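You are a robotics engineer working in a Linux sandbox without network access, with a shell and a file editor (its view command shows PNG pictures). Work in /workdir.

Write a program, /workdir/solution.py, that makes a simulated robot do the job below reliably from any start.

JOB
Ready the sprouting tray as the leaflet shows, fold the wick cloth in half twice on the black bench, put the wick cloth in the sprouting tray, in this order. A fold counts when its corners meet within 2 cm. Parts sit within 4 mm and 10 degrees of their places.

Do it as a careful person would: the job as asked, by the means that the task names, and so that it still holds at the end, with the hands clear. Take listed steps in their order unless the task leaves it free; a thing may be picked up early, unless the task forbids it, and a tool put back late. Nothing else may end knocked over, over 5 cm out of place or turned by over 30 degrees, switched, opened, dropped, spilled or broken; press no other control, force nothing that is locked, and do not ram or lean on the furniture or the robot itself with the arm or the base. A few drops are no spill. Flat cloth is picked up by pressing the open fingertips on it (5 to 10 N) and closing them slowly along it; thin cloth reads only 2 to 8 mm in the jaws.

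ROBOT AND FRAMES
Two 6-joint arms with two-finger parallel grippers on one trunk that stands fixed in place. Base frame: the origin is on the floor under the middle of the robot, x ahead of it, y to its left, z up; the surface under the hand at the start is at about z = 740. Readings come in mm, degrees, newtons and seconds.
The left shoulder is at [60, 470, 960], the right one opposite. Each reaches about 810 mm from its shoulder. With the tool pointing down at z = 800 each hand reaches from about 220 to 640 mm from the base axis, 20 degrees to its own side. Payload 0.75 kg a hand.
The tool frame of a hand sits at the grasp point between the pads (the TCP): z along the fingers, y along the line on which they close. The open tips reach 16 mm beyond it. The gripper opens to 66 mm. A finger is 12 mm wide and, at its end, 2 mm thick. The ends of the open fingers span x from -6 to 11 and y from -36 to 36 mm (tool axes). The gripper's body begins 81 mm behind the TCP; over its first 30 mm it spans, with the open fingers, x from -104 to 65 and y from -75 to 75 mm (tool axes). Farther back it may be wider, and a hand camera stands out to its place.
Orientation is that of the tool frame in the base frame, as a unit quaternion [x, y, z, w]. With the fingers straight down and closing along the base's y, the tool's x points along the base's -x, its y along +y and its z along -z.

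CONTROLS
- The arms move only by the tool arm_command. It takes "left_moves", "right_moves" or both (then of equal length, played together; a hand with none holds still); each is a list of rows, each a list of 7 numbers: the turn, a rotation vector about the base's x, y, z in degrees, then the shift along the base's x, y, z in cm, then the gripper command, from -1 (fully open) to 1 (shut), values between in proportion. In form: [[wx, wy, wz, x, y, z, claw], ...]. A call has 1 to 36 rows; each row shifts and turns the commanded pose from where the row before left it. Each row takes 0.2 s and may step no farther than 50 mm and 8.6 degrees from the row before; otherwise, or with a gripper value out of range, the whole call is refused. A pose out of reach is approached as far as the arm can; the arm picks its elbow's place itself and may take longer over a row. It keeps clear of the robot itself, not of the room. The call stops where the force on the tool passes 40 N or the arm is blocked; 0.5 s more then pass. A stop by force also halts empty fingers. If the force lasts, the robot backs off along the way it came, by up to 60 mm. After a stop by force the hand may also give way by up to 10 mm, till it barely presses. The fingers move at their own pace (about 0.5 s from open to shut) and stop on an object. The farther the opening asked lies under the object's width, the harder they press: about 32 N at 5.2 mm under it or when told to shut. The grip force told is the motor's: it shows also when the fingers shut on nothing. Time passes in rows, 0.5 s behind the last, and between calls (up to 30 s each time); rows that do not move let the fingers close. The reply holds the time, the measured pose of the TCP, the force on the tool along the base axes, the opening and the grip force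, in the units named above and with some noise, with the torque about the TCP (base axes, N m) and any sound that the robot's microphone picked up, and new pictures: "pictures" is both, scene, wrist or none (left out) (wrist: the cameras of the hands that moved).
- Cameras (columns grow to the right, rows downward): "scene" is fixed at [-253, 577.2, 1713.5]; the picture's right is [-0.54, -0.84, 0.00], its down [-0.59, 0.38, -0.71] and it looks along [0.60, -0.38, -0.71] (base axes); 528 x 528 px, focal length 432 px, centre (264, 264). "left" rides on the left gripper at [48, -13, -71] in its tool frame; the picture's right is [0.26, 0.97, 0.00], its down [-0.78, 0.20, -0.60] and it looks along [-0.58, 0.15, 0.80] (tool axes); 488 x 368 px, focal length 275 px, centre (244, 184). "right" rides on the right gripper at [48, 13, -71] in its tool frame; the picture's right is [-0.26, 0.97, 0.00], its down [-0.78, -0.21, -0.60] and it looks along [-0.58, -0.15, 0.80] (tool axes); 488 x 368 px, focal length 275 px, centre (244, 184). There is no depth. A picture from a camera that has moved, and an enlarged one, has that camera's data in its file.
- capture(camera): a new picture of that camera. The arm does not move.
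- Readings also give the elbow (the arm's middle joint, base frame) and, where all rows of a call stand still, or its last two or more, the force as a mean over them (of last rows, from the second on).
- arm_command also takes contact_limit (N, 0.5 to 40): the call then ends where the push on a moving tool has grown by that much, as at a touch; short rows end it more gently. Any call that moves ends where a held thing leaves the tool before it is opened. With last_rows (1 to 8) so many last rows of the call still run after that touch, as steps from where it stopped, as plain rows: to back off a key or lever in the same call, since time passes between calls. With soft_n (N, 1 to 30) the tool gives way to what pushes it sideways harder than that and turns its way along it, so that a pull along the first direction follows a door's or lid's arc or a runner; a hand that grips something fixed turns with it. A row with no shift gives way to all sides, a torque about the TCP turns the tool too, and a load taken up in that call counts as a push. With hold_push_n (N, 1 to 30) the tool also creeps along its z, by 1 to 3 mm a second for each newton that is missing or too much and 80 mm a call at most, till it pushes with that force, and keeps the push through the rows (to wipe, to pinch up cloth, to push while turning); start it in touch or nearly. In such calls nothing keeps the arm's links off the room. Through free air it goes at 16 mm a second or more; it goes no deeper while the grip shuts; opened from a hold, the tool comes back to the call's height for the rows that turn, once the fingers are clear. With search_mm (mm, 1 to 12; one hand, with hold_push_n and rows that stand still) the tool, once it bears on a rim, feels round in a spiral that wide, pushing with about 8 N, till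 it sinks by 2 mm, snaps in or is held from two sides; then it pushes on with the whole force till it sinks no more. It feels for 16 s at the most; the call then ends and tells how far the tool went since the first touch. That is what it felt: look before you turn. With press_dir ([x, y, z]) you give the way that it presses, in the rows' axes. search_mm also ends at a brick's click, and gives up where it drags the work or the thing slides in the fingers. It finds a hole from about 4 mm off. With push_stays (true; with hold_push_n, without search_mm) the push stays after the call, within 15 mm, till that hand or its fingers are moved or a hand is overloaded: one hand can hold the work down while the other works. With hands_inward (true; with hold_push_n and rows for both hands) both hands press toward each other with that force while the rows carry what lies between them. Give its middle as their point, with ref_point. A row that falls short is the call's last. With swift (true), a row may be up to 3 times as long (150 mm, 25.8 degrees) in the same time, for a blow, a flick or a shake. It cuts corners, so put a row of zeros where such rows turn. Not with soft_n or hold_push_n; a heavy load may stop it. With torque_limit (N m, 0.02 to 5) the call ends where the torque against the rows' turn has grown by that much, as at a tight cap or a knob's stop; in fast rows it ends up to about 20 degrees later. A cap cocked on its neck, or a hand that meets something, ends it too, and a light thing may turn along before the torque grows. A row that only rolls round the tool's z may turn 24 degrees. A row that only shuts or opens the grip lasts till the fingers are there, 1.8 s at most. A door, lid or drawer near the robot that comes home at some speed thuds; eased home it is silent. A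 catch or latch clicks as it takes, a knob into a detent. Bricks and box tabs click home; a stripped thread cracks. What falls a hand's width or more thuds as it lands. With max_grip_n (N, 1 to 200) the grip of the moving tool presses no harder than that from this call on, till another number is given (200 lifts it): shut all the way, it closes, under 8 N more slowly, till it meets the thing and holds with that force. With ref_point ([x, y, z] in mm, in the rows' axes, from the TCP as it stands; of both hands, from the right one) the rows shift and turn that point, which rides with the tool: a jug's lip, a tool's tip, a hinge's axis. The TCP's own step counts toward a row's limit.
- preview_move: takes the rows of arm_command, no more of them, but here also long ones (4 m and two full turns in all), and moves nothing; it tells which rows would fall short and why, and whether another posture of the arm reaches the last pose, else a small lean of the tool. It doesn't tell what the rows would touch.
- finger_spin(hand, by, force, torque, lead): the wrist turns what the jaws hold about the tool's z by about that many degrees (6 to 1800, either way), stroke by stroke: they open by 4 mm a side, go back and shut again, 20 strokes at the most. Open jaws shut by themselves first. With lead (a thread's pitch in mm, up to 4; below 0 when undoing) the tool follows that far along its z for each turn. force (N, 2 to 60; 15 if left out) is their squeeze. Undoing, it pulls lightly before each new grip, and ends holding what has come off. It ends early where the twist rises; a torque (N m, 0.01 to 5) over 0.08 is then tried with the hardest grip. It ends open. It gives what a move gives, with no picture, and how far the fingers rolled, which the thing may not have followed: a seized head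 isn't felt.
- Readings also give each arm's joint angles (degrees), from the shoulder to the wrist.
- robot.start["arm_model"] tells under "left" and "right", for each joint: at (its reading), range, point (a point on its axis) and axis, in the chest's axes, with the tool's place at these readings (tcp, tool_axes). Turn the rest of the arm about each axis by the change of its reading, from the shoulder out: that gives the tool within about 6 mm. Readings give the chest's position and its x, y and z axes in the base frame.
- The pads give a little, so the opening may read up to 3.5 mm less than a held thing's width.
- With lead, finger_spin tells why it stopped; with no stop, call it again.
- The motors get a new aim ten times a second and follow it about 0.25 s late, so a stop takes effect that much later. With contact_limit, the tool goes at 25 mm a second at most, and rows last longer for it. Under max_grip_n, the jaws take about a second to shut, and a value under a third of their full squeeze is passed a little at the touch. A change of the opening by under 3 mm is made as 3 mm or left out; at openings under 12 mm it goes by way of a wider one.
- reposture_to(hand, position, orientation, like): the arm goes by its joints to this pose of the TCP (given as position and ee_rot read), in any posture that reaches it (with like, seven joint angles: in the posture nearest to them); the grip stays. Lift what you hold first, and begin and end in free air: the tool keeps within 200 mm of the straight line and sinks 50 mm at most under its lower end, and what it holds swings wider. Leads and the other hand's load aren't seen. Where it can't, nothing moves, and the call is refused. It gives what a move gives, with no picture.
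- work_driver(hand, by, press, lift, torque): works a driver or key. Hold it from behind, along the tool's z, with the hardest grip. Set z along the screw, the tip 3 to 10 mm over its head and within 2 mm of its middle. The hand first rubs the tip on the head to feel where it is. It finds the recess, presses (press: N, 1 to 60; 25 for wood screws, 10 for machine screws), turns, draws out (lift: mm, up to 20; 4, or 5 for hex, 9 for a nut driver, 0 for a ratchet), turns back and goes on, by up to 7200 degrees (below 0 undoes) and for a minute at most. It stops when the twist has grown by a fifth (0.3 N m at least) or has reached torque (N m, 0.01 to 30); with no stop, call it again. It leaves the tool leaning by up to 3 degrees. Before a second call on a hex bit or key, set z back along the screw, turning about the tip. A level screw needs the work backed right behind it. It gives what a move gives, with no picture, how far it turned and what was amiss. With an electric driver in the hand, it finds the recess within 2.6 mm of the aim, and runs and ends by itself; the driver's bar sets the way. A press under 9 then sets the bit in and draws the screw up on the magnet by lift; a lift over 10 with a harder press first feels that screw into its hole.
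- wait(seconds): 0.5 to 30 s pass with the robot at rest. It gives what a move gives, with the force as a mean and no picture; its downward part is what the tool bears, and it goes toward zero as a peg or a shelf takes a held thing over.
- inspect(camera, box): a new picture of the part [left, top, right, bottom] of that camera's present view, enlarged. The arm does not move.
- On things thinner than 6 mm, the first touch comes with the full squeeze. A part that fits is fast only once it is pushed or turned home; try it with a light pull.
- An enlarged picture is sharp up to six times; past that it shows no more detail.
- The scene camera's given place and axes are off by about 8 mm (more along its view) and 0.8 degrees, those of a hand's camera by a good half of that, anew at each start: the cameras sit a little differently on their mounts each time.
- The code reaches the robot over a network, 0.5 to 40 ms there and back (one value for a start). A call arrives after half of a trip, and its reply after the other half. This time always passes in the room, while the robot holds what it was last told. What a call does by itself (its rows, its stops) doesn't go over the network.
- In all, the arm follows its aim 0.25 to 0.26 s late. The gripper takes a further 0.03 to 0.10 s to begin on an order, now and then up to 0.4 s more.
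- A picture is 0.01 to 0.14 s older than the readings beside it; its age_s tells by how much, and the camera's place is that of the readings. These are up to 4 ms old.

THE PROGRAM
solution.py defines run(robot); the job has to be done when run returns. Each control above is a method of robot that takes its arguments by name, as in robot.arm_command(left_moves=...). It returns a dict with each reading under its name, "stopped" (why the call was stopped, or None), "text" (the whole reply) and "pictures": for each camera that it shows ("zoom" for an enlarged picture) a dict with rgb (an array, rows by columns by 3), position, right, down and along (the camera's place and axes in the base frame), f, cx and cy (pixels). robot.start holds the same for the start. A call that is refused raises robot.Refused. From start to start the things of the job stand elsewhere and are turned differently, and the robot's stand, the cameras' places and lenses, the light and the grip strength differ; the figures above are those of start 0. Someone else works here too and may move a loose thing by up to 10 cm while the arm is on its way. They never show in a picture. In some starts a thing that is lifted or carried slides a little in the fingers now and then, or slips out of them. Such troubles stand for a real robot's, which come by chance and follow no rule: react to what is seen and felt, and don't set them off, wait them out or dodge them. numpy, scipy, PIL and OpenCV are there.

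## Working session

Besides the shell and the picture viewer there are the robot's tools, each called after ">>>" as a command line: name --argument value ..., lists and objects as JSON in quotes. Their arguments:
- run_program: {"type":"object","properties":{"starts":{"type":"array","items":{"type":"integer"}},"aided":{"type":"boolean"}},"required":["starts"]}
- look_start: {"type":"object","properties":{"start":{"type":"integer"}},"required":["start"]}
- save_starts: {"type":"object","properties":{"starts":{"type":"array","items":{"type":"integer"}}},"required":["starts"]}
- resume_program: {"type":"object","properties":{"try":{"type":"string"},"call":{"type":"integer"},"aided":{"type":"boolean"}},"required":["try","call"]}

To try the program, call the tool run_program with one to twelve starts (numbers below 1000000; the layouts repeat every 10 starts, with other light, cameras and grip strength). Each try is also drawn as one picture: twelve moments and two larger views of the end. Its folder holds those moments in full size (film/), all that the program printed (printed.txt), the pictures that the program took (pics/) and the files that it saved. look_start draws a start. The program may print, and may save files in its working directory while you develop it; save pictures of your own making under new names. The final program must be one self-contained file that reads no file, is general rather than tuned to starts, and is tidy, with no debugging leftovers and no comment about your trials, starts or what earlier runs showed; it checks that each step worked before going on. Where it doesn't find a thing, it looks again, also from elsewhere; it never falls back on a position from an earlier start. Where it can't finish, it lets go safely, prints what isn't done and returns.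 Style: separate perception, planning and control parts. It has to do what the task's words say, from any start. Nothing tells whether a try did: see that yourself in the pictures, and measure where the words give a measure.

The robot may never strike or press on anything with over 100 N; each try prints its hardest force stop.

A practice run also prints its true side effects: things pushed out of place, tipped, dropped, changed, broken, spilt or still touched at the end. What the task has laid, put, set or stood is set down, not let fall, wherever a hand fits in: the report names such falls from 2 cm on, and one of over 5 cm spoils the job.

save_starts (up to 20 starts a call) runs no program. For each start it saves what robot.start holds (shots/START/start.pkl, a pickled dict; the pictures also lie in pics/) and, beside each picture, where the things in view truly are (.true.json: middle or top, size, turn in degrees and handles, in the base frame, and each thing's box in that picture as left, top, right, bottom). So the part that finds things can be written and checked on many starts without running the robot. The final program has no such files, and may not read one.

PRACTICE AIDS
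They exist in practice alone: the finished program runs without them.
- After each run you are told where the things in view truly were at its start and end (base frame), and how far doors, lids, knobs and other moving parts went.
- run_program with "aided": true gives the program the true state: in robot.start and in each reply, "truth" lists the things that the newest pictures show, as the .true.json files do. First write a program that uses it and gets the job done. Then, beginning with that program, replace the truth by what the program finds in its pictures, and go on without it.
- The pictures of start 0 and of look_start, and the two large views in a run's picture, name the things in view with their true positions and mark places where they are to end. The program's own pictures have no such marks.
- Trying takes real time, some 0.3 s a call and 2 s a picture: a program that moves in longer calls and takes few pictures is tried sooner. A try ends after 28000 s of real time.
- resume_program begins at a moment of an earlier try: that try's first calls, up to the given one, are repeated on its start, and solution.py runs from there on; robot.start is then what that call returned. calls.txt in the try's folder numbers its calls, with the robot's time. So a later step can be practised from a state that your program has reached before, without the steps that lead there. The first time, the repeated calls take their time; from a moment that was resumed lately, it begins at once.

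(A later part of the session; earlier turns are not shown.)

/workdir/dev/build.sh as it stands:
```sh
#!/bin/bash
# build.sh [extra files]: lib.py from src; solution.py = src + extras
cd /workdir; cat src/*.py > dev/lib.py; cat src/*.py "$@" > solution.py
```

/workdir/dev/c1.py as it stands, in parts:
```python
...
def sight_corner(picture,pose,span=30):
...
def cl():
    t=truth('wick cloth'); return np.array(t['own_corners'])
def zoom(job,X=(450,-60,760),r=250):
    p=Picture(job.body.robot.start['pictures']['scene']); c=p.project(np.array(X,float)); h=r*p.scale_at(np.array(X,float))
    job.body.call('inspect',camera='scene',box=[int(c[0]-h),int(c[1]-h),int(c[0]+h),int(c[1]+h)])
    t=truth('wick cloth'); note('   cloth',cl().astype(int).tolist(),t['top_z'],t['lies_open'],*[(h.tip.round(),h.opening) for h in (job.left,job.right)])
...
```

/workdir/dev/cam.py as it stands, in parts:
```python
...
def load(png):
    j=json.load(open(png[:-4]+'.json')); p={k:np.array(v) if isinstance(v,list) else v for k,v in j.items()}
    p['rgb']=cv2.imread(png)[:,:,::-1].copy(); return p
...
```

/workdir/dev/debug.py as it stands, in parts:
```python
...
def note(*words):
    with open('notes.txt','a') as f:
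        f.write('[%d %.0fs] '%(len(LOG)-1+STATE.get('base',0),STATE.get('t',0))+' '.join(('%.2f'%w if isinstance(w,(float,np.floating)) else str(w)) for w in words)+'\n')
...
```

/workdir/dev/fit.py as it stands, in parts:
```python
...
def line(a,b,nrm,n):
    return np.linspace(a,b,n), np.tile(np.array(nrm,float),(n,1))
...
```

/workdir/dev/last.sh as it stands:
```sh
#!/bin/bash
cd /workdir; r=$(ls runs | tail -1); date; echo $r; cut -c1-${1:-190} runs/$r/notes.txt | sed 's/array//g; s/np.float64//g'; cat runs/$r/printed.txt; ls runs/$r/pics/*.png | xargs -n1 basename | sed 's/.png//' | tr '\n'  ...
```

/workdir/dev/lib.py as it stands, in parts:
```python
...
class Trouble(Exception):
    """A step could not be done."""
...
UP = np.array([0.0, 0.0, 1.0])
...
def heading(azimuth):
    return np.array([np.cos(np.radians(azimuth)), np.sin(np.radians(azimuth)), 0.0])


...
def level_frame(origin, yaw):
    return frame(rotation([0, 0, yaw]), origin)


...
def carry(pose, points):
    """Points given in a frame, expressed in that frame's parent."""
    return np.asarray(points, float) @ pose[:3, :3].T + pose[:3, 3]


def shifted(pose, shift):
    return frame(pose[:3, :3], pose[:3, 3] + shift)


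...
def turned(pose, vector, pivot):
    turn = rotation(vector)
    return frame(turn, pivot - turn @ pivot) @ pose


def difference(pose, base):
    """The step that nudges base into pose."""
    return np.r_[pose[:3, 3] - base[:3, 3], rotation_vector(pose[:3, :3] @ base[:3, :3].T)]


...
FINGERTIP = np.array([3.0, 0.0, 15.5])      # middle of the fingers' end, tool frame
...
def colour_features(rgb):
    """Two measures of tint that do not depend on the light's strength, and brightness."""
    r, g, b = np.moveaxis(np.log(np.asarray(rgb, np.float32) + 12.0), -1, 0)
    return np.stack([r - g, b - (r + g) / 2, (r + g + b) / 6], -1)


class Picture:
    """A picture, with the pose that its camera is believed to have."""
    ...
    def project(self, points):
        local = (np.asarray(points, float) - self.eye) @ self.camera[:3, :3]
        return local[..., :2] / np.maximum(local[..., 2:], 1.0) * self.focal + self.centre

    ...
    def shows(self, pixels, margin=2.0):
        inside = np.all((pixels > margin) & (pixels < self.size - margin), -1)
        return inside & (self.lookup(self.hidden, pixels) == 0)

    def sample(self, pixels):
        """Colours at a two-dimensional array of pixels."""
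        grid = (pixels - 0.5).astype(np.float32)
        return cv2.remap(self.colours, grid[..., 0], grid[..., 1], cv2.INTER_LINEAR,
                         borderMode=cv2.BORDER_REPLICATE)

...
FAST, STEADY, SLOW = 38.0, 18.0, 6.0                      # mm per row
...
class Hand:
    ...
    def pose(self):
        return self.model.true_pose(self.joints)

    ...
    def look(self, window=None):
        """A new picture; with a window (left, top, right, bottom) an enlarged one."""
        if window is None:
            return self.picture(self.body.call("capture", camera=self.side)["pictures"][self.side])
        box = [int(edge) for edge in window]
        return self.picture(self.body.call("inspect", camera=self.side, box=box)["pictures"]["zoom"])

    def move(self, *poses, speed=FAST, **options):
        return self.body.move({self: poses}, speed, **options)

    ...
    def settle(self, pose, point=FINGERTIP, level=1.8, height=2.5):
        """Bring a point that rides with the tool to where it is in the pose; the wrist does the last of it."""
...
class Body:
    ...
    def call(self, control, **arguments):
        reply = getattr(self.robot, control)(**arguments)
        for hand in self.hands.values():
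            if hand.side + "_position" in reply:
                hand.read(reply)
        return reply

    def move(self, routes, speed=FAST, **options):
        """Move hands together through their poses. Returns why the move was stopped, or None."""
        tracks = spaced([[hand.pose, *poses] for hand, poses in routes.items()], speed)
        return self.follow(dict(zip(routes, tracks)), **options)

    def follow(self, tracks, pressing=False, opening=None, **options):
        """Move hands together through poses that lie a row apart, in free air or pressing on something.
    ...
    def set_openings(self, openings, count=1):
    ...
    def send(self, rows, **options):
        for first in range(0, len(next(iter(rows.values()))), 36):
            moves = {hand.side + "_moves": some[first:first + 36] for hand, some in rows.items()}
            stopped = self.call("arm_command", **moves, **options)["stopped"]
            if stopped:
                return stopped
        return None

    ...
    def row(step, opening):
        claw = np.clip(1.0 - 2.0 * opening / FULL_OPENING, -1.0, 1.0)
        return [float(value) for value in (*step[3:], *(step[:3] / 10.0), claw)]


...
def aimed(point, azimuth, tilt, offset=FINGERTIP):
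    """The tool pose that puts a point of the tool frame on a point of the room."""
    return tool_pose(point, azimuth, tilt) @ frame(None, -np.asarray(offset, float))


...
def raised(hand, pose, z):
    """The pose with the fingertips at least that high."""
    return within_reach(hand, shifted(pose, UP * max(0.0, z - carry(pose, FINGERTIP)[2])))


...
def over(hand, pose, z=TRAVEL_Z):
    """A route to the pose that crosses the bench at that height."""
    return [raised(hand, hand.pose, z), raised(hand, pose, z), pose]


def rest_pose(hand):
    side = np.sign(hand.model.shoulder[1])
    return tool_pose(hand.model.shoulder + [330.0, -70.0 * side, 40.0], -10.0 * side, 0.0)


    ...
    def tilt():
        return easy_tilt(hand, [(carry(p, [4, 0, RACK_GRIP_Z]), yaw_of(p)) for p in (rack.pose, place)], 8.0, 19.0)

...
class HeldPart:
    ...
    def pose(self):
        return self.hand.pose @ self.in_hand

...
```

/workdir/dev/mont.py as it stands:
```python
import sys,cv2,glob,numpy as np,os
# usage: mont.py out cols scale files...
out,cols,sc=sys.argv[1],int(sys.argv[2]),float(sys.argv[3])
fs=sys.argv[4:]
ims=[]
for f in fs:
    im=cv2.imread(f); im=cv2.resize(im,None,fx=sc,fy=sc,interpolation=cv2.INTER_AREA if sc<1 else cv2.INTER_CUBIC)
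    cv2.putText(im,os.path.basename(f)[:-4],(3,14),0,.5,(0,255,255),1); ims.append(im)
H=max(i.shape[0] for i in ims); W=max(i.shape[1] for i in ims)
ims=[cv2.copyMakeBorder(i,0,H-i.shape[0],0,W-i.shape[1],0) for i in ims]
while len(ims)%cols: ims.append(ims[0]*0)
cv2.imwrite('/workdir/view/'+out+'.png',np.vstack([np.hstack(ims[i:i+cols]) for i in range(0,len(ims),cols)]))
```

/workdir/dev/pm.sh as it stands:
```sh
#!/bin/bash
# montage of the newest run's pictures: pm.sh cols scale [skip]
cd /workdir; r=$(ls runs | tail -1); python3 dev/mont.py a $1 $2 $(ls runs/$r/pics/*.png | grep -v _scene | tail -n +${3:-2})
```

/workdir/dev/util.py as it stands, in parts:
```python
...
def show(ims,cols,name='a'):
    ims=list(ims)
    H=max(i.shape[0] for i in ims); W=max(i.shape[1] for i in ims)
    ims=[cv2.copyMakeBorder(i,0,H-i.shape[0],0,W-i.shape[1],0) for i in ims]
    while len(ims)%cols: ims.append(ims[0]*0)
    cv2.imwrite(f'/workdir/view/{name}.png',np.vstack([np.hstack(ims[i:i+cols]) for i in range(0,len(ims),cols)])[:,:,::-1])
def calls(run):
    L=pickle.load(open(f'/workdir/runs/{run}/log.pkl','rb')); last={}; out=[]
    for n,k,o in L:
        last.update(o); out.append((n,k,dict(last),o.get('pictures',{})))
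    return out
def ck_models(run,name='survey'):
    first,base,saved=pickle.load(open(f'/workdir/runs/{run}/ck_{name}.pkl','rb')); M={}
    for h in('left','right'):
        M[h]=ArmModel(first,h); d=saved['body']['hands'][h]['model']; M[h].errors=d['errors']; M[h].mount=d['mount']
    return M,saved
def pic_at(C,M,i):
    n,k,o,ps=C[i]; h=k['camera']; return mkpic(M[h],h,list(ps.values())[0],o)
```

>>> resume_program --try "021_start3" --call 200 --aided true

```text
start 3: the program ran to its end; ended at 289 s after 12 calls; force stops 0; side effects: wick cloth is still touched; picture: runs/031_start3/film.png
truly, at the start (base frame, mm): sprouting tray middle [488.0, -394.0, 753.0], turned -87.0 degrees; drip feeder middle [664.0, 218.0, 789.0], turned -105.0 degrees; dial thermometer middle [479.0, 269.0, 769.0], turned -105.0 degrees; name stake middle [571.0, 244.0, 774.0], turned -105.0 degrees; moisture meter middle [525.0, 256.0, 769.0], turned -105.0 degrees; drip feeder middle [618.0, 231.0, 789.0], turned -105.0 degrees; wick cloth middle [486.0, -56.0, 740.0], its own corners [[325.0, 97.0, 741.0], [333.0, -206.0, 741.0], [637.0, -203.0, 741.0], [629.0, 99.0, 741.0]], 100% lying open; black bench top [615.0, -95.0, 740.0], turned -90.0 degrees; sprouting tray top [466.0, -395.0, 744.0], turned -87.0 degrees
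truly, at the end (base frame, mm): sprouting tray middle [486.0, -394.0, 753.0], turned -87.0 degrees; drip feeder middle [591.0, -296.0, 789.0], turned -86.0 degrees; dial thermometer middle [593.0, -342.0, 769.0], turned -86.0 degrees; name stake middle [596.0, -388.0, 774.0], turned -87.0 degrees; moisture meter middle [598.0, -434.0, 769.0], turned -88.0 degrees; drip feeder middle [601.0, -479.0, 789.0], turned -87.0 degrees; wick cloth middle [361.0, -70.0, 752.0], its own corners [[427.0, 87.0, 741.0], [425.0, -214.0, 741.0], [398.0, -216.0, 746.0], [379.0, 77.0, 742.0]], 44% lying open; black bench top [615.0, -95.0, 740.0], turned -90.0 degrees; sprouting tray top [465.0, -395.0, 744.0], turned -87.0 degrees; socket block middle [570.0, 246.0, 753.0], turned -105.0 degrees
```

>>> resume_program --try "021_start3" --call 200 --aided true

```text
start 3: the program ran to its end; ended at 284 s after 12 calls; force stops 0; side effects: wick cloth is still touched; picture: runs/032_start3/film.png
truly, at the start (base frame, mm): sprouting tray middle [488.0, -394.0, 753.0], turned -87.0 degrees; drip feeder middle [664.0, 218.0, 789.0], turned -105.0 degrees; dial thermometer middle [479.0, 269.0, 769.0], turned -105.0 degrees; name stake middle [571.0, 244.0, 774.0], turned -105.0 degrees; moisture meter middle [525.0, 256.0, 769.0], turned -105.0 degrees; drip feeder middle [618.0, 231.0, 789.0], turned -105.0 degrees; wick cloth middle [486.0, -56.0, 740.0], its own corners [[325.0, 97.0, 741.0], [333.0, -206.0, 741.0], [637.0, -203.0, 741.0], [629.0, 99.0, 741.0]], 100% lying open; black bench top [615.0, -95.0, 740.0], turned -90.0 degrees; sprouting tray top [466.0, -395.0, 744.0], turned -87.0 degrees
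truly, at the end (base frame, mm): sprouting tray middle [486.0, -394.0, 753.0], turned -87.0 degrees; drip feeder middle [591.0, -296.0, 789.0], turned -86.0 degrees; dial thermometer middle [593.0, -342.0, 769.0], turned -86.0 degrees; name stake middle [596.0, -388.0, 774.0], turned -87.0 degrees; moisture meter middle [598.0, -434.0, 769.0], turned -88.0 degrees; drip feeder middle [601.0, -479.0, 789.0], turned -87.0 degrees; wick cloth middle [364.0, -74.0, 757.0], its own corners [[435.0, 79.0, 741.0], [395.0, -218.0, 741.0], [392.0, -222.0, 754.0], [400.0, 76.0, 742.0]], 39% lying open; black bench top [615.0, -95.0, 740.0], turned -90.0 degrees; sprouting tray top [465.0, -395.0, 744.0], turned -87.0 degrees; socket block middle [570.0, 246.0, 753.0], turned -105.0 degrees
```

>>> resume_program --try "021_start3" --call 200 --aided true

```text
start 3: the program ran to its end; ended at 297 s after 12 calls; force stops 0; side effects: wick cloth is still touched; picture: runs/033_start3/film.png
truly, at the start (base frame, mm): sprouting tray middle [488.0, -394.0, 753.0], turned -87.0 degrees; drip feeder middle [664.0, 218.0, 789.0], turned -105.0 degrees; dial thermometer middle [479.0, 269.0, 769.0], turned -105.0 degrees; name stake middle [571.0, 244.0, 774.0], turned -105.0 degrees; moisture meter middle [525.0, 256.0, 769.0], turned -105.0 degrees; drip feeder middle [618.0, 231.0, 789.0], turned -105.0 degrees; wick cloth middle [486.0, -56.0, 740.0], its own corners [[325.0, 97.0, 741.0], [333.0, -206.0, 741.0], [637.0, -203.0, 741.0], [629.0, 99.0, 741.0]], 100% lying open; black bench top [615.0, -95.0, 740.0], turned -90.0 degrees; sprouting tray top [466.0, -395.0, 744.0], turned -87.0 degrees
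truly, at the end (base frame, mm): sprouting tray middle [486.0, -394.0, 753.0], turned -87.0 degrees; drip feeder middle [591.0, -296.0, 789.0], turned -86.0 degrees; dial thermometer middle [593.0, -342.0, 769.0], turned -86.0 degrees; name stake middle [596.0, -388.0, 774.0], turned -87.0 degrees; moisture meter middle [598.0, -434.0, 769.0], turned -88.0 degrees; drip feeder middle [601.0, -479.0, 789.0], turned -87.0 degrees; wick cloth middle [368.0, -76.0, 756.0], its own corners [[442.0, 72.0, 741.0], [406.0, -226.0, 753.0], [417.0, -220.0, 759.0], [391.0, 76.0, 741.0]], 38% lying open; black bench top [615.0, -95.0, 740.0], turned -90.0 degrees; sprouting tray top [465.0, -395.0, 744.0], turned -87.0 degrees; socket block middle [570.0, 246.0, 753.0], turned -105.0 degrees
```

```bash
cd /workdir; for r in $(ls runs | tail -3); do tail -n +3 runs/$r/notes.txt | grep -v '==' | cut -c1-170; tail -1 runs/$r/printed.txt; done; python3 dev/mont.py a 3 0.8 $(for r in $(ls runs | tail -3); do ls runs/$r/pics/*zoom.png | tail -2; done)
```

```text
[201 0s] 33 8 [(55, 22, 46, 8, 200), (55, 30, 46, 8, 200)]
[204 273s] pressed [(45.6, 0.1, 10.4), (45.6, 0.0, 11.1)] [371.2  64.1 741.9] [ 374.2 -186.3  741.8]
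[205 275s] half [(12.4, 2.2, 11.5), (12.4, 3.5, 12.5)] [368.2  61.6 741.7] [ 375.2 -184.6  741.7]
[207 286s] shut [(2.4, 5.0, 12.4), (4.4, 5.8, 12.9)] [369.5  61.4 741.8] [ 375.7 -183.7  741.6]
[208 286s]    cloth [[423, 86, 741], [419, -215, 741], [412, -218, 741], [406, 82, 742]] 758.00
[209 289s] lift [(2.4, 5.0, -3.8), (1.6, 33.2, -4.9)] [373.2  57.8 783.3] [ 376.1 -181.4  782.9]
[212 289s]    cloth [[427, 87, 741], [425, -214, 741], [398, -216, 746], [379, 77, 742]] 797.00
[201 0s] 34 16 [(61, 30, 46, 8, 11), (64, 22, 46, 8, 11)]
[204 273s] pressed [(45.6, 0.0, 9.9), (45.6, 0.0, 11.7)] [364.1  54.9 741.7] [ 365.4 -192.7  741.9]
[205 277s] half [(14.4, 1.6, 12.4), (12.8, 2.7, 11.4)] [360.5  51.6 741.5] [ 366.5 -189.5  741.8]
[207 281s] shut [(2.0, 10.4, 13.6), (2.8, 10.5, 12.1)] [359.6  50.5 741.7] [ 366.7 -189.3  741.9]
[208 281s]    cloth [[429, 83, 741], [409, -218, 741], [405, -223, 743], [410, 78, 742]] 779.00
[209 283s] lift [(2.0, 10.6, -4.7), (2.8, 10.6, -4.2)] [365.5  48.4 781.3] [ 368.7 -188.1  784.1]
[212 283s]    cloth [[435, 79, 741], [395, -218, 741], [392, -222, 754], [400, 76, 742]] 802.00
[201 0s] 35 16 [(49, 26, 42, 8, 11), (50, 26, 42, 8, 200)]
[204 273s] pressed [(41.6, 0.1, 11.3), (41.6, 0.0, 10.7)] [376.6  59.5 741.8] [ 379.1 -188.9  741.8]
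[205 287s] half [(12.4, 2.2, 12.1), (14.4, 2.4, 11.1)] [373.1  56.1 741.6] [ 380.1 -185.3  741.8]
[207 294s] shut [(2.4, 10.3, 12.4), (4.0, 4.6, 11.2)] [372.8  55.3 741.8] [ 380.3 -184.5  741.6]
[208 294s]    cloth [[428, 84, 741], [413, -215, 741], [415, -204, 757], [409, 78, 742]] 761.00
[209 297s] lift [(2.0, 10.3, -4.0), (1.6, 33.1, -4.3)] [379.2  53.3 781.5] [ 382.3 -184.4  783.5]
[212 297s]    cloth [[442, 72, 741], [406, -226, 753], [417, -220, 759], [391, 76, 741]] 801.00
```

View /workdir/view/a.png

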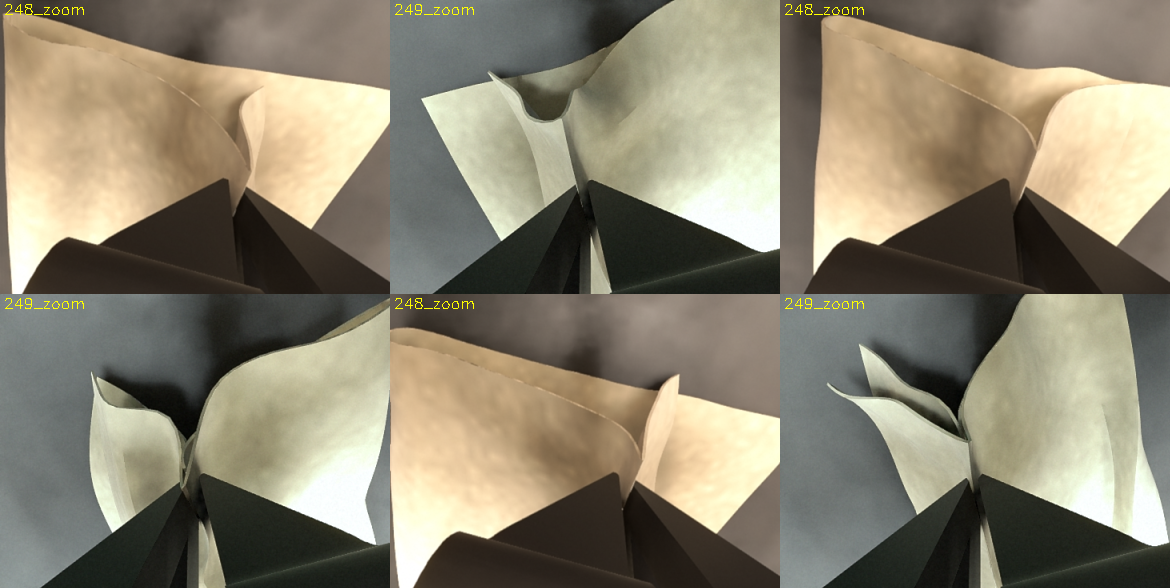

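```bash
cd /workdir/dev && cat > m1.py <<'EOF'
from util import *
def top(p,z=742,x0=250,x1=680,y0=-260,y1=170,res=1.):
    X,Y=np.meshgrid(np.arange(x1,x0,-res),np.arange(y1,y0,-res),indexing='ij')
    px=p.project(np.stack([X,Y,0*X+z],-1)); im=p.sample(px); im[~p.shows(px)]=(60,0,60)
    im=im.astype(np.uint8).copy()
    for x in range(300,680,50): cv2.line(im,(0,int((x1-x)/res)),(12,int((x1-x)/res)),(255,0,0))
    return im
if __name__=='__main__':
    M,_=ck_models('014_start3','return'); C=calls('021_start3')
    ims=[top(pic_at(C,M,i)) for i in range(len(C)) if C[i][0]=='capture' and i+169 in(172,173,197,198)]
    C=calls('022_start3'); ims+=[top(pic_at(C,M,3))]
    import json
    for s in (0,1,2,4,5):
        st=pickle.load(open(f'../shots/{s}/start.pkl','rb')); ims.append(top(Picture(st['pictures']['scene'])))
    show(ims,5)
EOF
python3 m1.py
```

```text
(no output)
```

View /workdir/view/a.png

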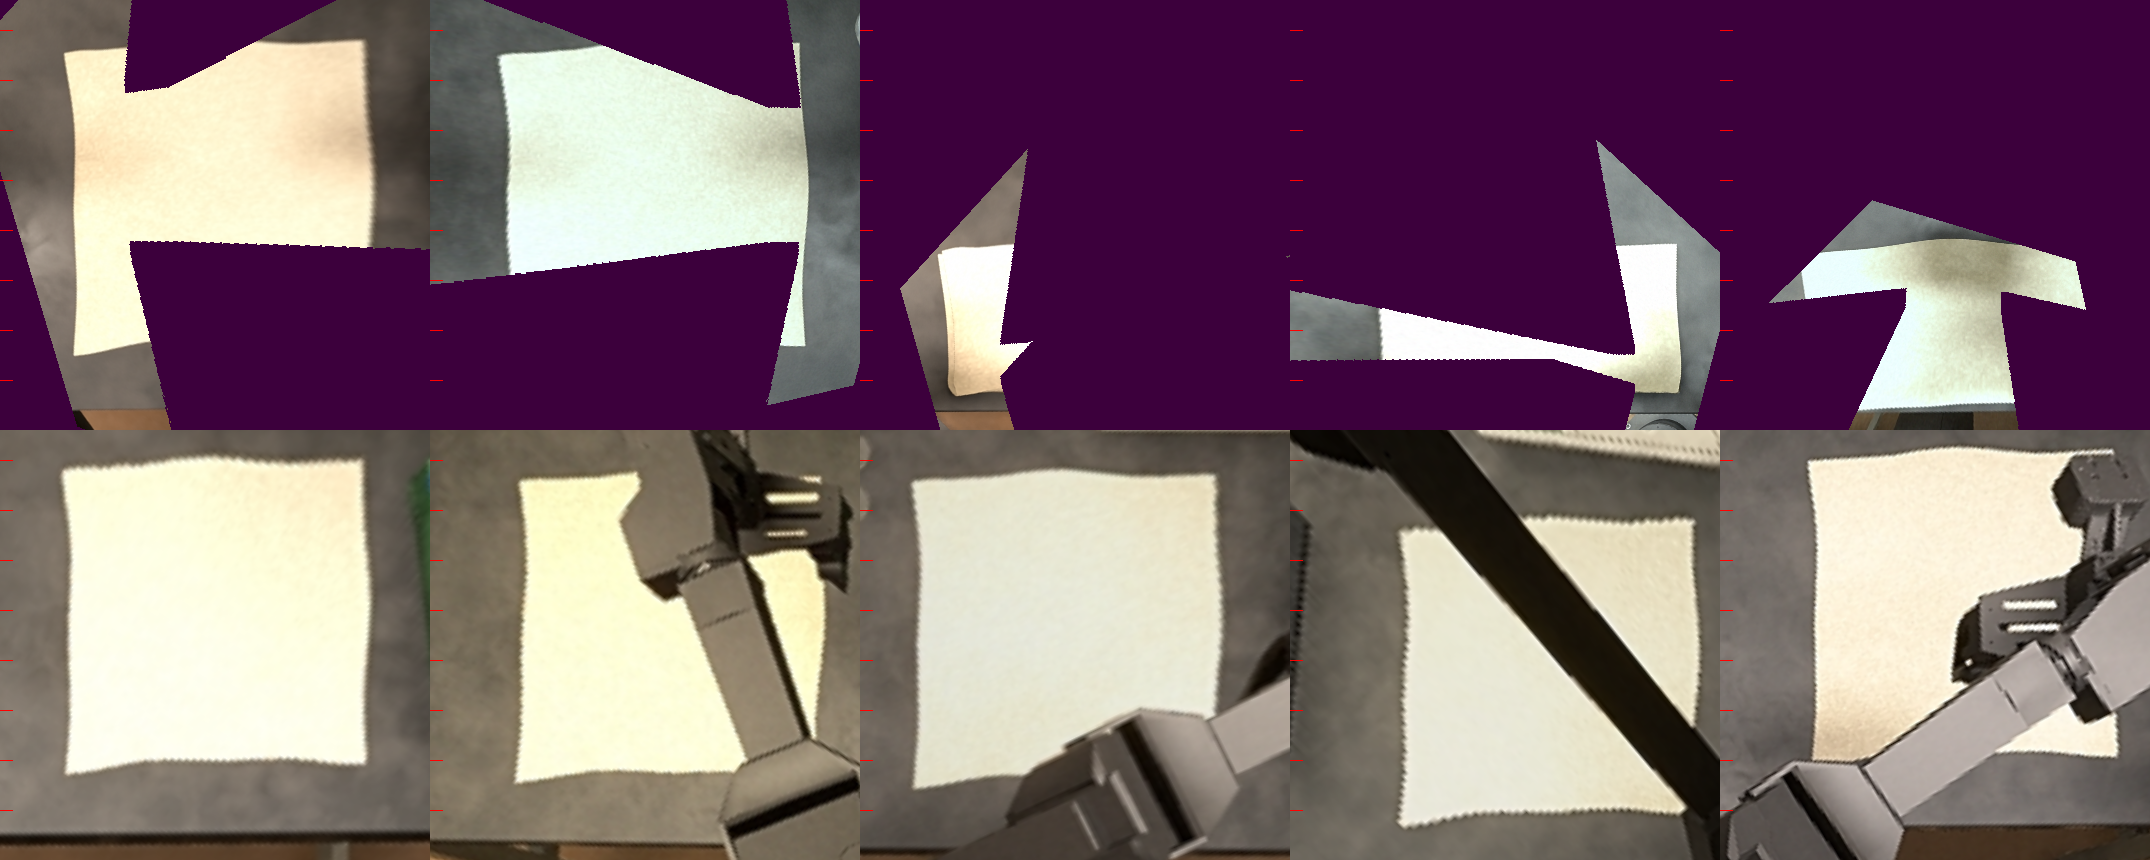

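```bash
cd /workdir && cat > dev/c2.py <<'EOF'

ZW=(120,20,368,206)
def pinch(body,G,push=8):
    body.move({h:[shifted(G[h],UP*12)] for h in G},speed=SLOW)
    for h in G: h.settle(shifted(G[h],UP*10),level=1.5,height=4)
    body.move({h:[G[h]] for h in G},speed=SLOW)
    for h in G: h.load=-push
    body.follow({h:[h.pose]*2 for h in G},pressing=True)
    for h in G: note('pressed',difference(h.pose,G[h]),h.force); h.look(ZW)
    w0=next(iter(G)).aperture
    rows={h:[body.row(np.zeros(6),w) for w in list(np.linspace(w0,14,int((w0-14)/7)+2)[1:])+[0]] for h in G}
    body.send(rows)
    for h in G: h.aperture=0; h.look(ZW); note('closed',h.side,difference(h.pose,G[h]),h.opening,h.force); h.load=0
def away(job):
    job.body.move({h:[raised(h,h.pose,850),shifted(rest_pose(h),[-60,s*150,0])] for h,s in((job.left,1),(job.right,-1))}); zoom(job)
def fold1(job):
    b=job.body; L,R=job.left,job.right; zoom(job); c=cl(); w=W1
    near={L:c[0],R:c[1]}; far={L:c[3],R:c[2]}; sg={L:1,R:-1}; az={L:-90,R:90}; tilt={L:12,R:0}
    for h in near: h.aperture=w
    def grip(h):
        return aimed(np.r_[(near[h]+far[h])[:2]/2,742.5]+[0,-(14 if h is L else -5),0],az[h],tilt[h])
    b.move({h:over(h,shifted(grip(h),[0,sg[h]*75,170])) for h in near})
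    for h in near:
        p=h.look()
        for d,y in((near,-45),(far,-135)):
            s=sight_corner(p,level_frame([*d[h][:2],742],y*sg[h]),12); note('corner',s.pose[:3,3],s.matched); d[h]=s.pose[:3,3]
    b.move({h:[shifted(grip(h),UP*30)] for h in near})
    pinch(b,{h:grip(h) for h in near}); zoom(job)
    if min(h.opening for h in near)<.8: raise Trouble('missed')
    A={h:h.tip for h in near}
    def at(h,x,z): return aimed([x,A[h][1],742+z],az[h],tilt[h])
    for ts in ([(480,60),(440,150),(285,155)],[(310,127),(365,75)],[(425,18),(450,8)]):
        b.move({h:[at(h,*t) for t in ts] for h in near},speed=STEADY); zoom(job)
    b.set_openings({h:18 for h in near},1)
    b.move({h:[shifted(h.pose,[0,0,70])] for h in near},speed=SLOW*2)
    for h in near: h.look()
    away(job)
def peek(job):
    b=job.body; L,R=job.left,job.right; c=cl(); m=c.mean(0); L.aperture=66
    L.move(*over(L,aimed([m[0]+5,m[1],800],0,20),870)); L.look(); L.look((100,0,388,217)); away(job)
EOF
cat > dev/cfg.py <<'EOF'
RESUME=('014_start3','return')
PLAN=['fold1','peek']; W1=46
EOF
dev/build.sh dev/debug.py dev/c1.py dev/c2.py dev/c3.py dev/c4.py dev/cfg.py
```

```text
(no output)
```

>>> resume_program --try "014_start3" --call 169 --aided true

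```text
start 3: the program ran to its end; ended at 279 s after 31 calls; force stops 0; side effects: none; picture: runs/034_start3/film.png
truly, at the start (base frame, mm): sprouting tray middle [488.0, -394.0, 753.0], turned -87.0 degrees; drip feeder middle [664.0, 218.0, 789.0], turned -105.0 degrees; dial thermometer middle [479.0, 269.0, 769.0], turned -105.0 degrees; name stake middle [571.0, 244.0, 774.0], turned -105.0 degrees; moisture meter middle [525.0, 256.0, 769.0], turned -105.0 degrees; drip feeder middle [618.0, 231.0, 789.0], turned -105.0 degrees; wick cloth middle [486.0, -56.0, 740.0], its own corners [[325.0, 97.0, 741.0], [333.0, -206.0, 741.0], [637.0, -203.0, 741.0], [629.0, 99.0, 741.0]], 100% lying open; black bench top [615.0, -95.0, 740.0], turned -90.0 degrees; sprouting tray top [466.0, -395.0, 744.0], turned -87.0 degrees
truly, at the end (base frame, mm): sprouting tray middle [486.0, -394.0, 753.0], turned -87.0 degrees; name stake middle [596.0, -388.0, 774.0], turned -87.0 degrees; moisture meter middle [598.0, -434.0, 769.0], turned -88.0 degrees; drip feeder middle [601.0, -479.0, 789.0], turned -87.0 degrees; wick cloth middle [384.0, -56.0, 741.0], its own corners [[310.0, 100.0, 741.0], [310.0, -203.0, 742.0], [312.0, -206.0, 741.0], [316.0, 96.0, 741.0]], 53% lying open; black bench top [615.0, -95.0, 740.0], turned -90.0 degrees; sprouting tray top [465.0, -395.0, 744.0], turned -87.0 degrees
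```

```bash
cd /workdir && dev/last.sh; dev/pm.sh 5 0.75 5
```

```text
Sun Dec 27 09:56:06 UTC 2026
034_start3
[169 0s] == fold1
[170 0s]    cloth [[322, 93, 741], [333, -206, 741], [637, -202, 741], [626, 100, 741]] 743.00 1.00 (([537., 255., 865.]), 65.6) (([ 387., -398.,  999.]), 38.8)
[172 238s] corner [324.3  91.6 742. ] 24
[172 238s] corner [626.1 106.9 742. ] 32
[173 238s] corner [ 334.9 -204.   742. ] 29
[173 238s] corner [ 639.9 -198.7  742. ] 9
[177 245s] pressed [ 1.8 -0.   0.1 -0.  -0.3  0.2] [ 0.8 -1.7  9.8]
[178 245s] pressed [ 0.5  0.2 -1.3  0.  -0.3 -0.3] [ 2.2  0.  12.4]
[181 252s] closed left [ 3.   1.4 -0.2  0.3 -0.8 -0.2] 1.60 [-3.3  2.1  9.9]
[182 252s] closed right [-1.5  1.3 -1.3 -0.2  0.1 -0.2] 2.80 [ 0.3 -0.1 14.6]
[183 252s]    cloth [[345, 98, 741], [352, -205, 741], [618, -202, 741], [607, 100, 741]] 755.00 0.92 (([478.,  87., 742.]), 1.6) (([ 486., -195.,  741.]), 2.8)
[185 257s]    cloth [[290, 101, 765], [283, -202, 766], [286, -206, 765], [293, 96, 768]] 915.00 0.10 (([287.,  84., 902.]), 1.6) (([ 290., -196.,  902.]), 2.4)
[187 260s]    cloth [[299, 104, 741], [288, -197, 742], [292, -201, 741], [307, 100, 741]] 826.00 0.28 (([363.,  88., 815.]), 1.6) (([ 363., -195.,  814.]), 2.4)
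[189 262s]    cloth [[310, 101, 741], [310, -202, 742], [312, -205, 741], [317, 97, 741]] 761.00 0.50 (([446.,  87., 748.]), 1.6) (([ 445., -196.,  749.]), 2.4)
[195 270s]    cloth [[310, 100, 741], [310, -203, 742], [312, -206, 741], [316, 96, 741]] 752.00 0.53 (([330., 548., 997.]), 17.6) (([ 328., -546.,  992.]), 18.4)
[195 270s] == done fold1 
[195 270s] == peek
[200 279s]    cloth [[310, 100, 741], [310, -203, 742], [312, -206, 741], [316, 96, 741]] 752.00 0.53 (([326., 544., 991.]), 66.0) (([ 328., -550.,  981.]), 18.4)
[200 279s] == done peek 
202_left 203_zoom 205_left 206_right 211_zoom 212_zoom 215_zoom 216_zoom 217_zoom 219_zoom 221_zoom 223_zoom 226_left 227_right 230_zoom 232_left 233_zoom 235_zoom 
```

View /workdir/view/a.png

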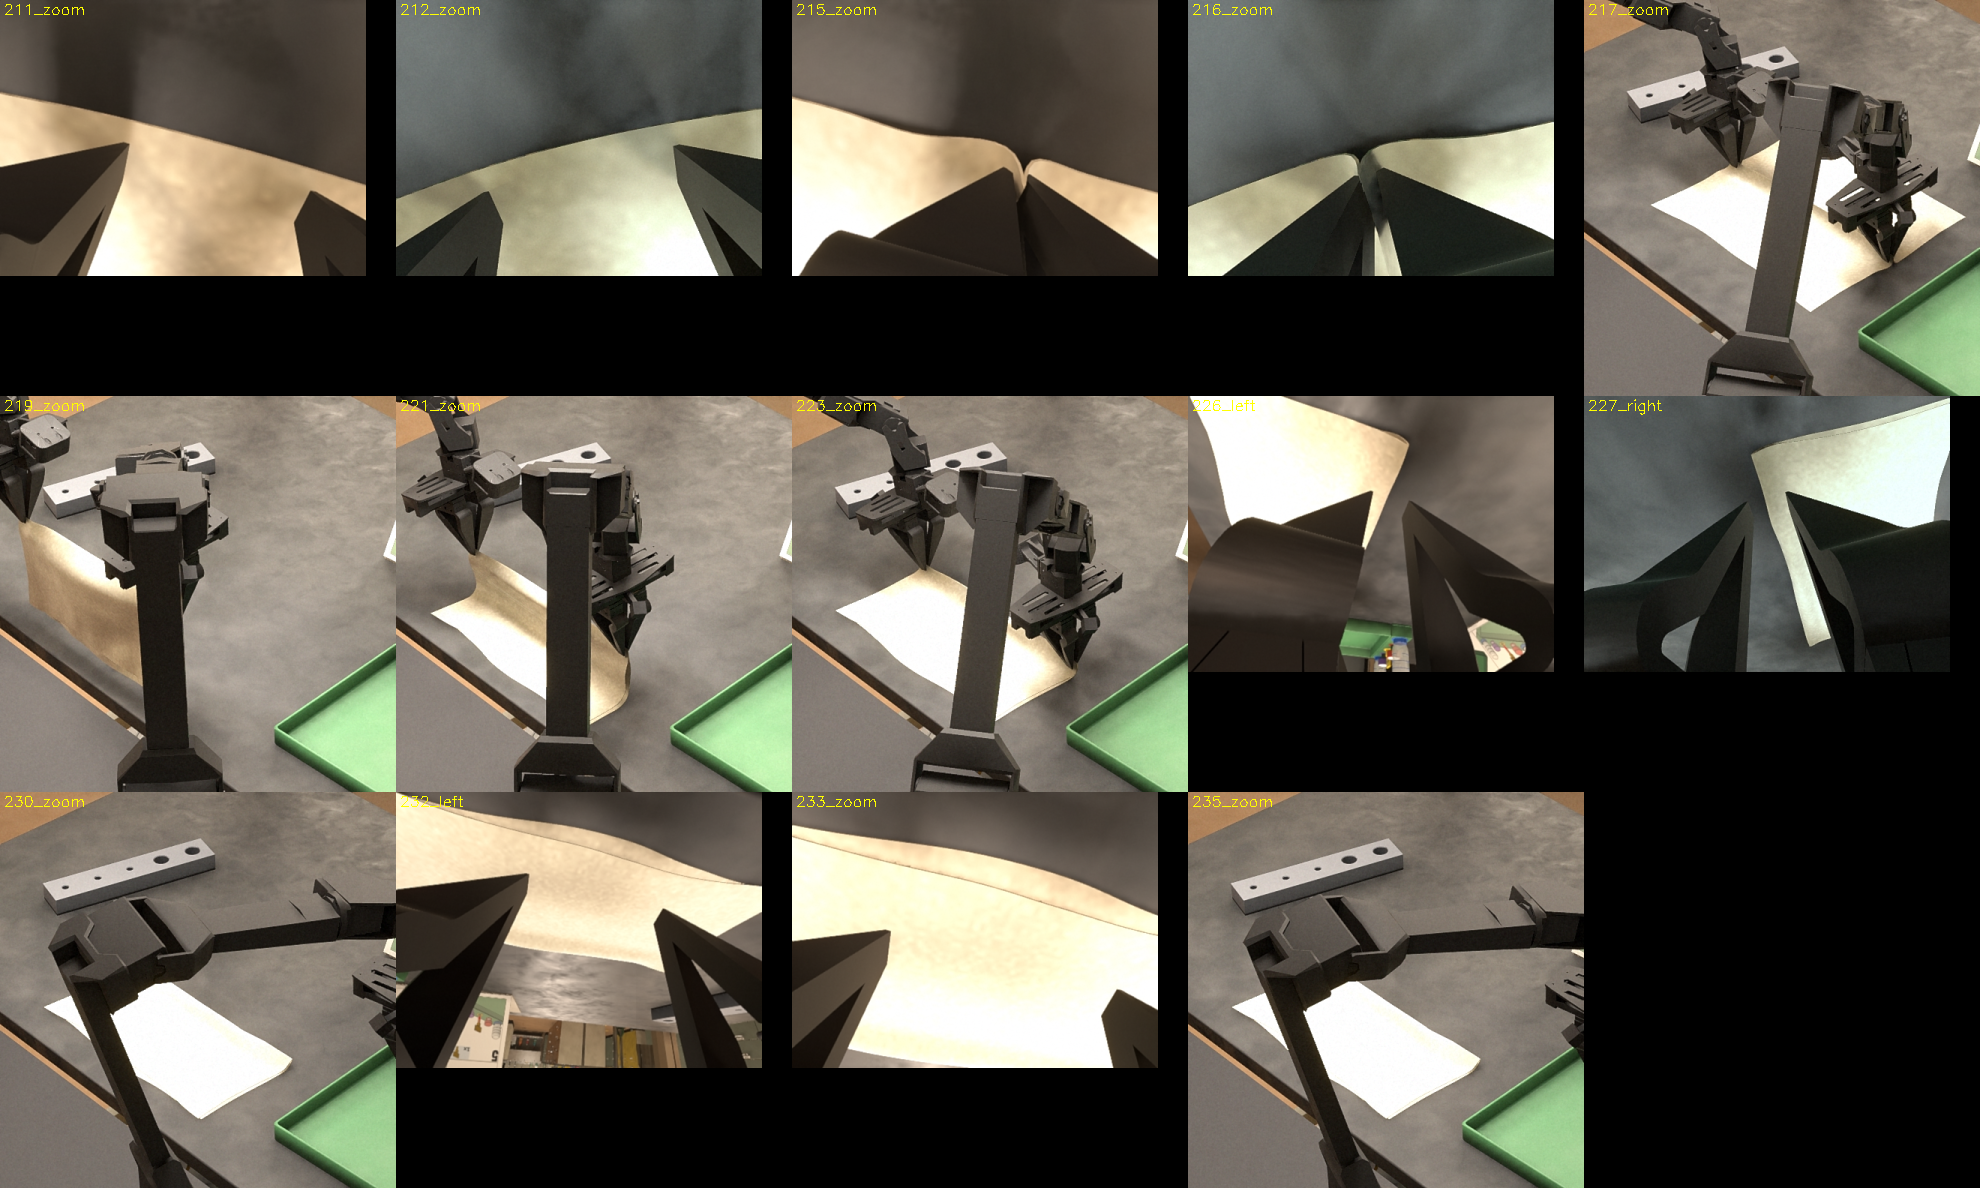

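```bash
cd /workdir && cat >> dev/c2.py <<'EOF'
def edge_at(p,point,outward,span=25):
    t=np.arange(-span,span,.5); px=p.project(np.asarray(point,float)+t[None,:,None]*outward+np.array([-2,0,2])[:,None,None]*np.cross(UP,outward))
    v=colour_features(p.sample(px))[...,2].mean(0); d=gaussian_filter1d(v,2,order=1)*p.shows(px).all(0)
    return point+t[d.argmin()]*outward,d.min()
def rolled(pose,a): return turned(pose,[a,0,0],carry(pose,FINGERTIP))
def fold2(job):
    b=job.body; L,R=job.left,job.right; b.call('capture',camera='scene'); c=cl(); w=W2
    xe=c[:,0].mean(); ym=c[:,1].mean()
    for h in (L,R): h.aperture=w
    tilt={L:TL,R:0}
    P={L:np.array([xe,ym,742]),R:np.array([xe+146,ym,745])}
    b.move({h:over(h,aimed(P[h]+[(-4 if h is L else 10),0,36],0,tilt[h]),850) for h in P})
    p=L.look(); e=[edge_at(p,P[L]+[0,y,0],-heading(0)) for y in(-23,0,23)]; note(e); P[L]=np.array([(e[0][0][0]+e[2][0][0])/2+XL,ym,744])
    p=R.look(); e=[edge_at(p,P[R]+[0,y,0],heading(0)) for y in(-23,0,23)]; note(e); P[R]=np.array([(e[0][0][0]+e[2][0][0])/2+XR,ym,743])
    G={h:aimed(P[h],0,tilt[h]) for h in P}
    pinch(b,G); zoom(job,(380,-40,780),200)
    if min(h.opening for h in P)<.8: raise Trouble('missed')
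    A={h:h.tip for h in P}; half=(A[R][0]-A[L][0]+STRETCH)/2; xm=(A[R][0]+A[L][0])/2
    def at(h,y,z,yaw):
        s=1 if h is R else -1
        return rolled(aimed([xm,y,742+z]+s*half*heading(yaw),yaw,tilt[h]),np.clip((y+60)/3.5,0,30) if h is R else 0)
    for ts in ([(ym+5,50,0)],[(ym+50,145,-10),(YH,150,-20)],[(YH-25,125,-20),(YH-80,75,-20)],[(YH-140,20,-20),(YH-165,10,-20)]):
        b.move({h:[at(h,*t) for t in ts] for h in P},speed=STEADY); zoom(job,(380,-40,780),200)
        for h in P: h.look()
    b.set_openings({h:18 for h in P},1)
    b.move({h:[shifted(h.pose,UP*70)] for h in P},speed=SLOW*2)
    for h in P: h.look()
    away(job)
EOF
sed -i '/^def rolled/d' dev/c3.py
cat > dev/cfg.py <<'EOF'
RESUME=('034_start3','peek')
PLAN=['fold2']; W2=46; TL=28; XL=13; XR=-8; YH=40; STRETCH=0
EOF
dev/build.sh dev/debug.py dev/c1.py dev/c2.py dev/c3.py dev/c4.py dev/cfg.py
```

```text
(no output)
```

>>> resume_program --try "034_start3" --call 200 --aided true

```text
start 3: the program ran to its end; ended at 316 s after 35 calls; force stops 0; side effects: none; picture: runs/035_start3/film.png
truly, at the start (base frame, mm): sprouting tray middle [488.0, -394.0, 753.0], turned -87.0 degrees; drip feeder middle [664.0, 218.0, 789.0], turned -105.0 degrees; dial thermometer middle [479.0, 269.0, 769.0], turned -105.0 degrees; name stake middle [571.0, 244.0, 774.0], turned -105.0 degrees; moisture meter middle [525.0, 256.0, 769.0], turned -105.0 degrees; drip feeder middle [618.0, 231.0, 789.0], turned -105.0 degrees; wick cloth middle [486.0, -56.0, 740.0], its own corners [[325.0, 97.0, 741.0], [333.0, -206.0, 741.0], [637.0, -203.0, 741.0], [629.0, 99.0, 741.0]], 100% lying open; black bench top [615.0, -95.0, 740.0], turned -90.0 degrees; sprouting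 tray top [466.0, -395.0, 744.0], turned -87.0 degrees
truly, at the end (base frame, mm): sprouting tray middle [486.0, -394.0, 753.0], turned -87.0 degrees; name stake middle [596.0, -388.0, 774.0], turned -87.0 degrees; moisture meter middle [598.0, -434.0, 769.0], turned -88.0 degrees; drip feeder middle [601.0, -479.0, 789.0], turned -87.0 degrees; wick cloth middle [407.0, -82.0, 748.0], its own corners [[383.0, 23.0, 741.0], [370.0, -53.0, 741.0], [355.0, -37.0, 741.0], [367.0, 22.0, 741.0]], 25% lying open; black bench top [615.0, -95.0, 740.0], turned -90.0 degrees; sprouting tray top [465.0, -395.0, 744.0], turned -87.0 degrees
```

```bash
cd /workdir && dev/last.sh 230; dev/pm.sh 6 0.62 2
```

```text
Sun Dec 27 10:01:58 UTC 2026
035_start3
[200 0s] == fold2
[203 284s] [(([310. , -76.2, 742. ]), np.float32(-0.08689284)), (([308. , -53.2, 742. ]), np.float32(-0.08377407)), (([308.5, -30.2, 742. ]), np.float32(-0.09033053))]
[204 284s] [(([456.5, -76.2, 745. ]), np.float32(-0.10584147)), (([456.5, -53.2, 745. ]), np.float32(-0.09195012)), (([457. , -30.2, 745. ]), np.float32(-0.09771061))]
[207 289s] pressed [ 1.9  1.4  0.  -0.9  1.2  1.3] [ 1.4 -2.5 14.1]
[208 289s] pressed [-1.6 -2.1 -1.6 -0.2  0.3 -0.4] [-1.3 -1.3  9.1]
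[211 296s] closed left [ 2.3  2.1 -0.2 -1.1  1.5  1.8] 4.40 [ 1.8 -0.7 11.9]
[212 296s] closed right [-4.6 -0.3 -1.5 -0.3  0.5  0. ] 7.60 [-1.5 -0.2  9.4]
[213 296s]    cloth [[311, 86, 741], [318, -195, 742], [318, -195, 741], [312, 75, 741]] 767.00 0.46 (([324., -51., 744.]), 4.4) (([444., -54., 742.]), 7.6)
[215 299s]    cloth [[320, 66, 742], [325, -167, 742], [324, -174, 741], [321, 69, 741]] 809.00 0.41 (([324., -48., 788.]), 1.6) (([446., -50., 789.]), 1.6)
[219 302s]    cloth [[345, 85, 756], [332, 29, 754], [319, 37, 752], [333, 88, 759]] 909.00 0.15 (([327.,  57., 900.]), 1.6) (([442.,  22., 890.]), 1.6)
[223 305s]    cloth [[365, 63, 742], [358, -10, 741], [341, 5, 741], [352, 67, 741]] 840.00 0.19 (([326., -17., 812.]), 1.6) (([438., -62., 822.]), 1.6)
[227 308s]    cloth [[385, 21, 741], [371, -53, 741], [356, -37, 741], [369, 21, 742]] 777.00 0.24 (([ 328., -102.,  752.]), 1.6) (([ 441., -143.,  756.]), 1.6)
[235 316s]    cloth [[383, 23, 741], [370, -53, 741], [355, -37, 741], [367, 22, 741]] 779.00 0.25 (([331., 544., 997.]), 17.6) (([ 329., -545.,  995.]), 17.6)
[235 316s] == done fold2 
236_zoom 237_scene 239_left 240_right 244_zoom 245_zoom 248_zoom 249_zoom 250_zoom 252_zoom 253_left 254_right 256_zoom 257_left 258_right 260_zoom 261_left 262_right 264_zoom 265_left 266_right 269_left 270_right 273_zoom 
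```

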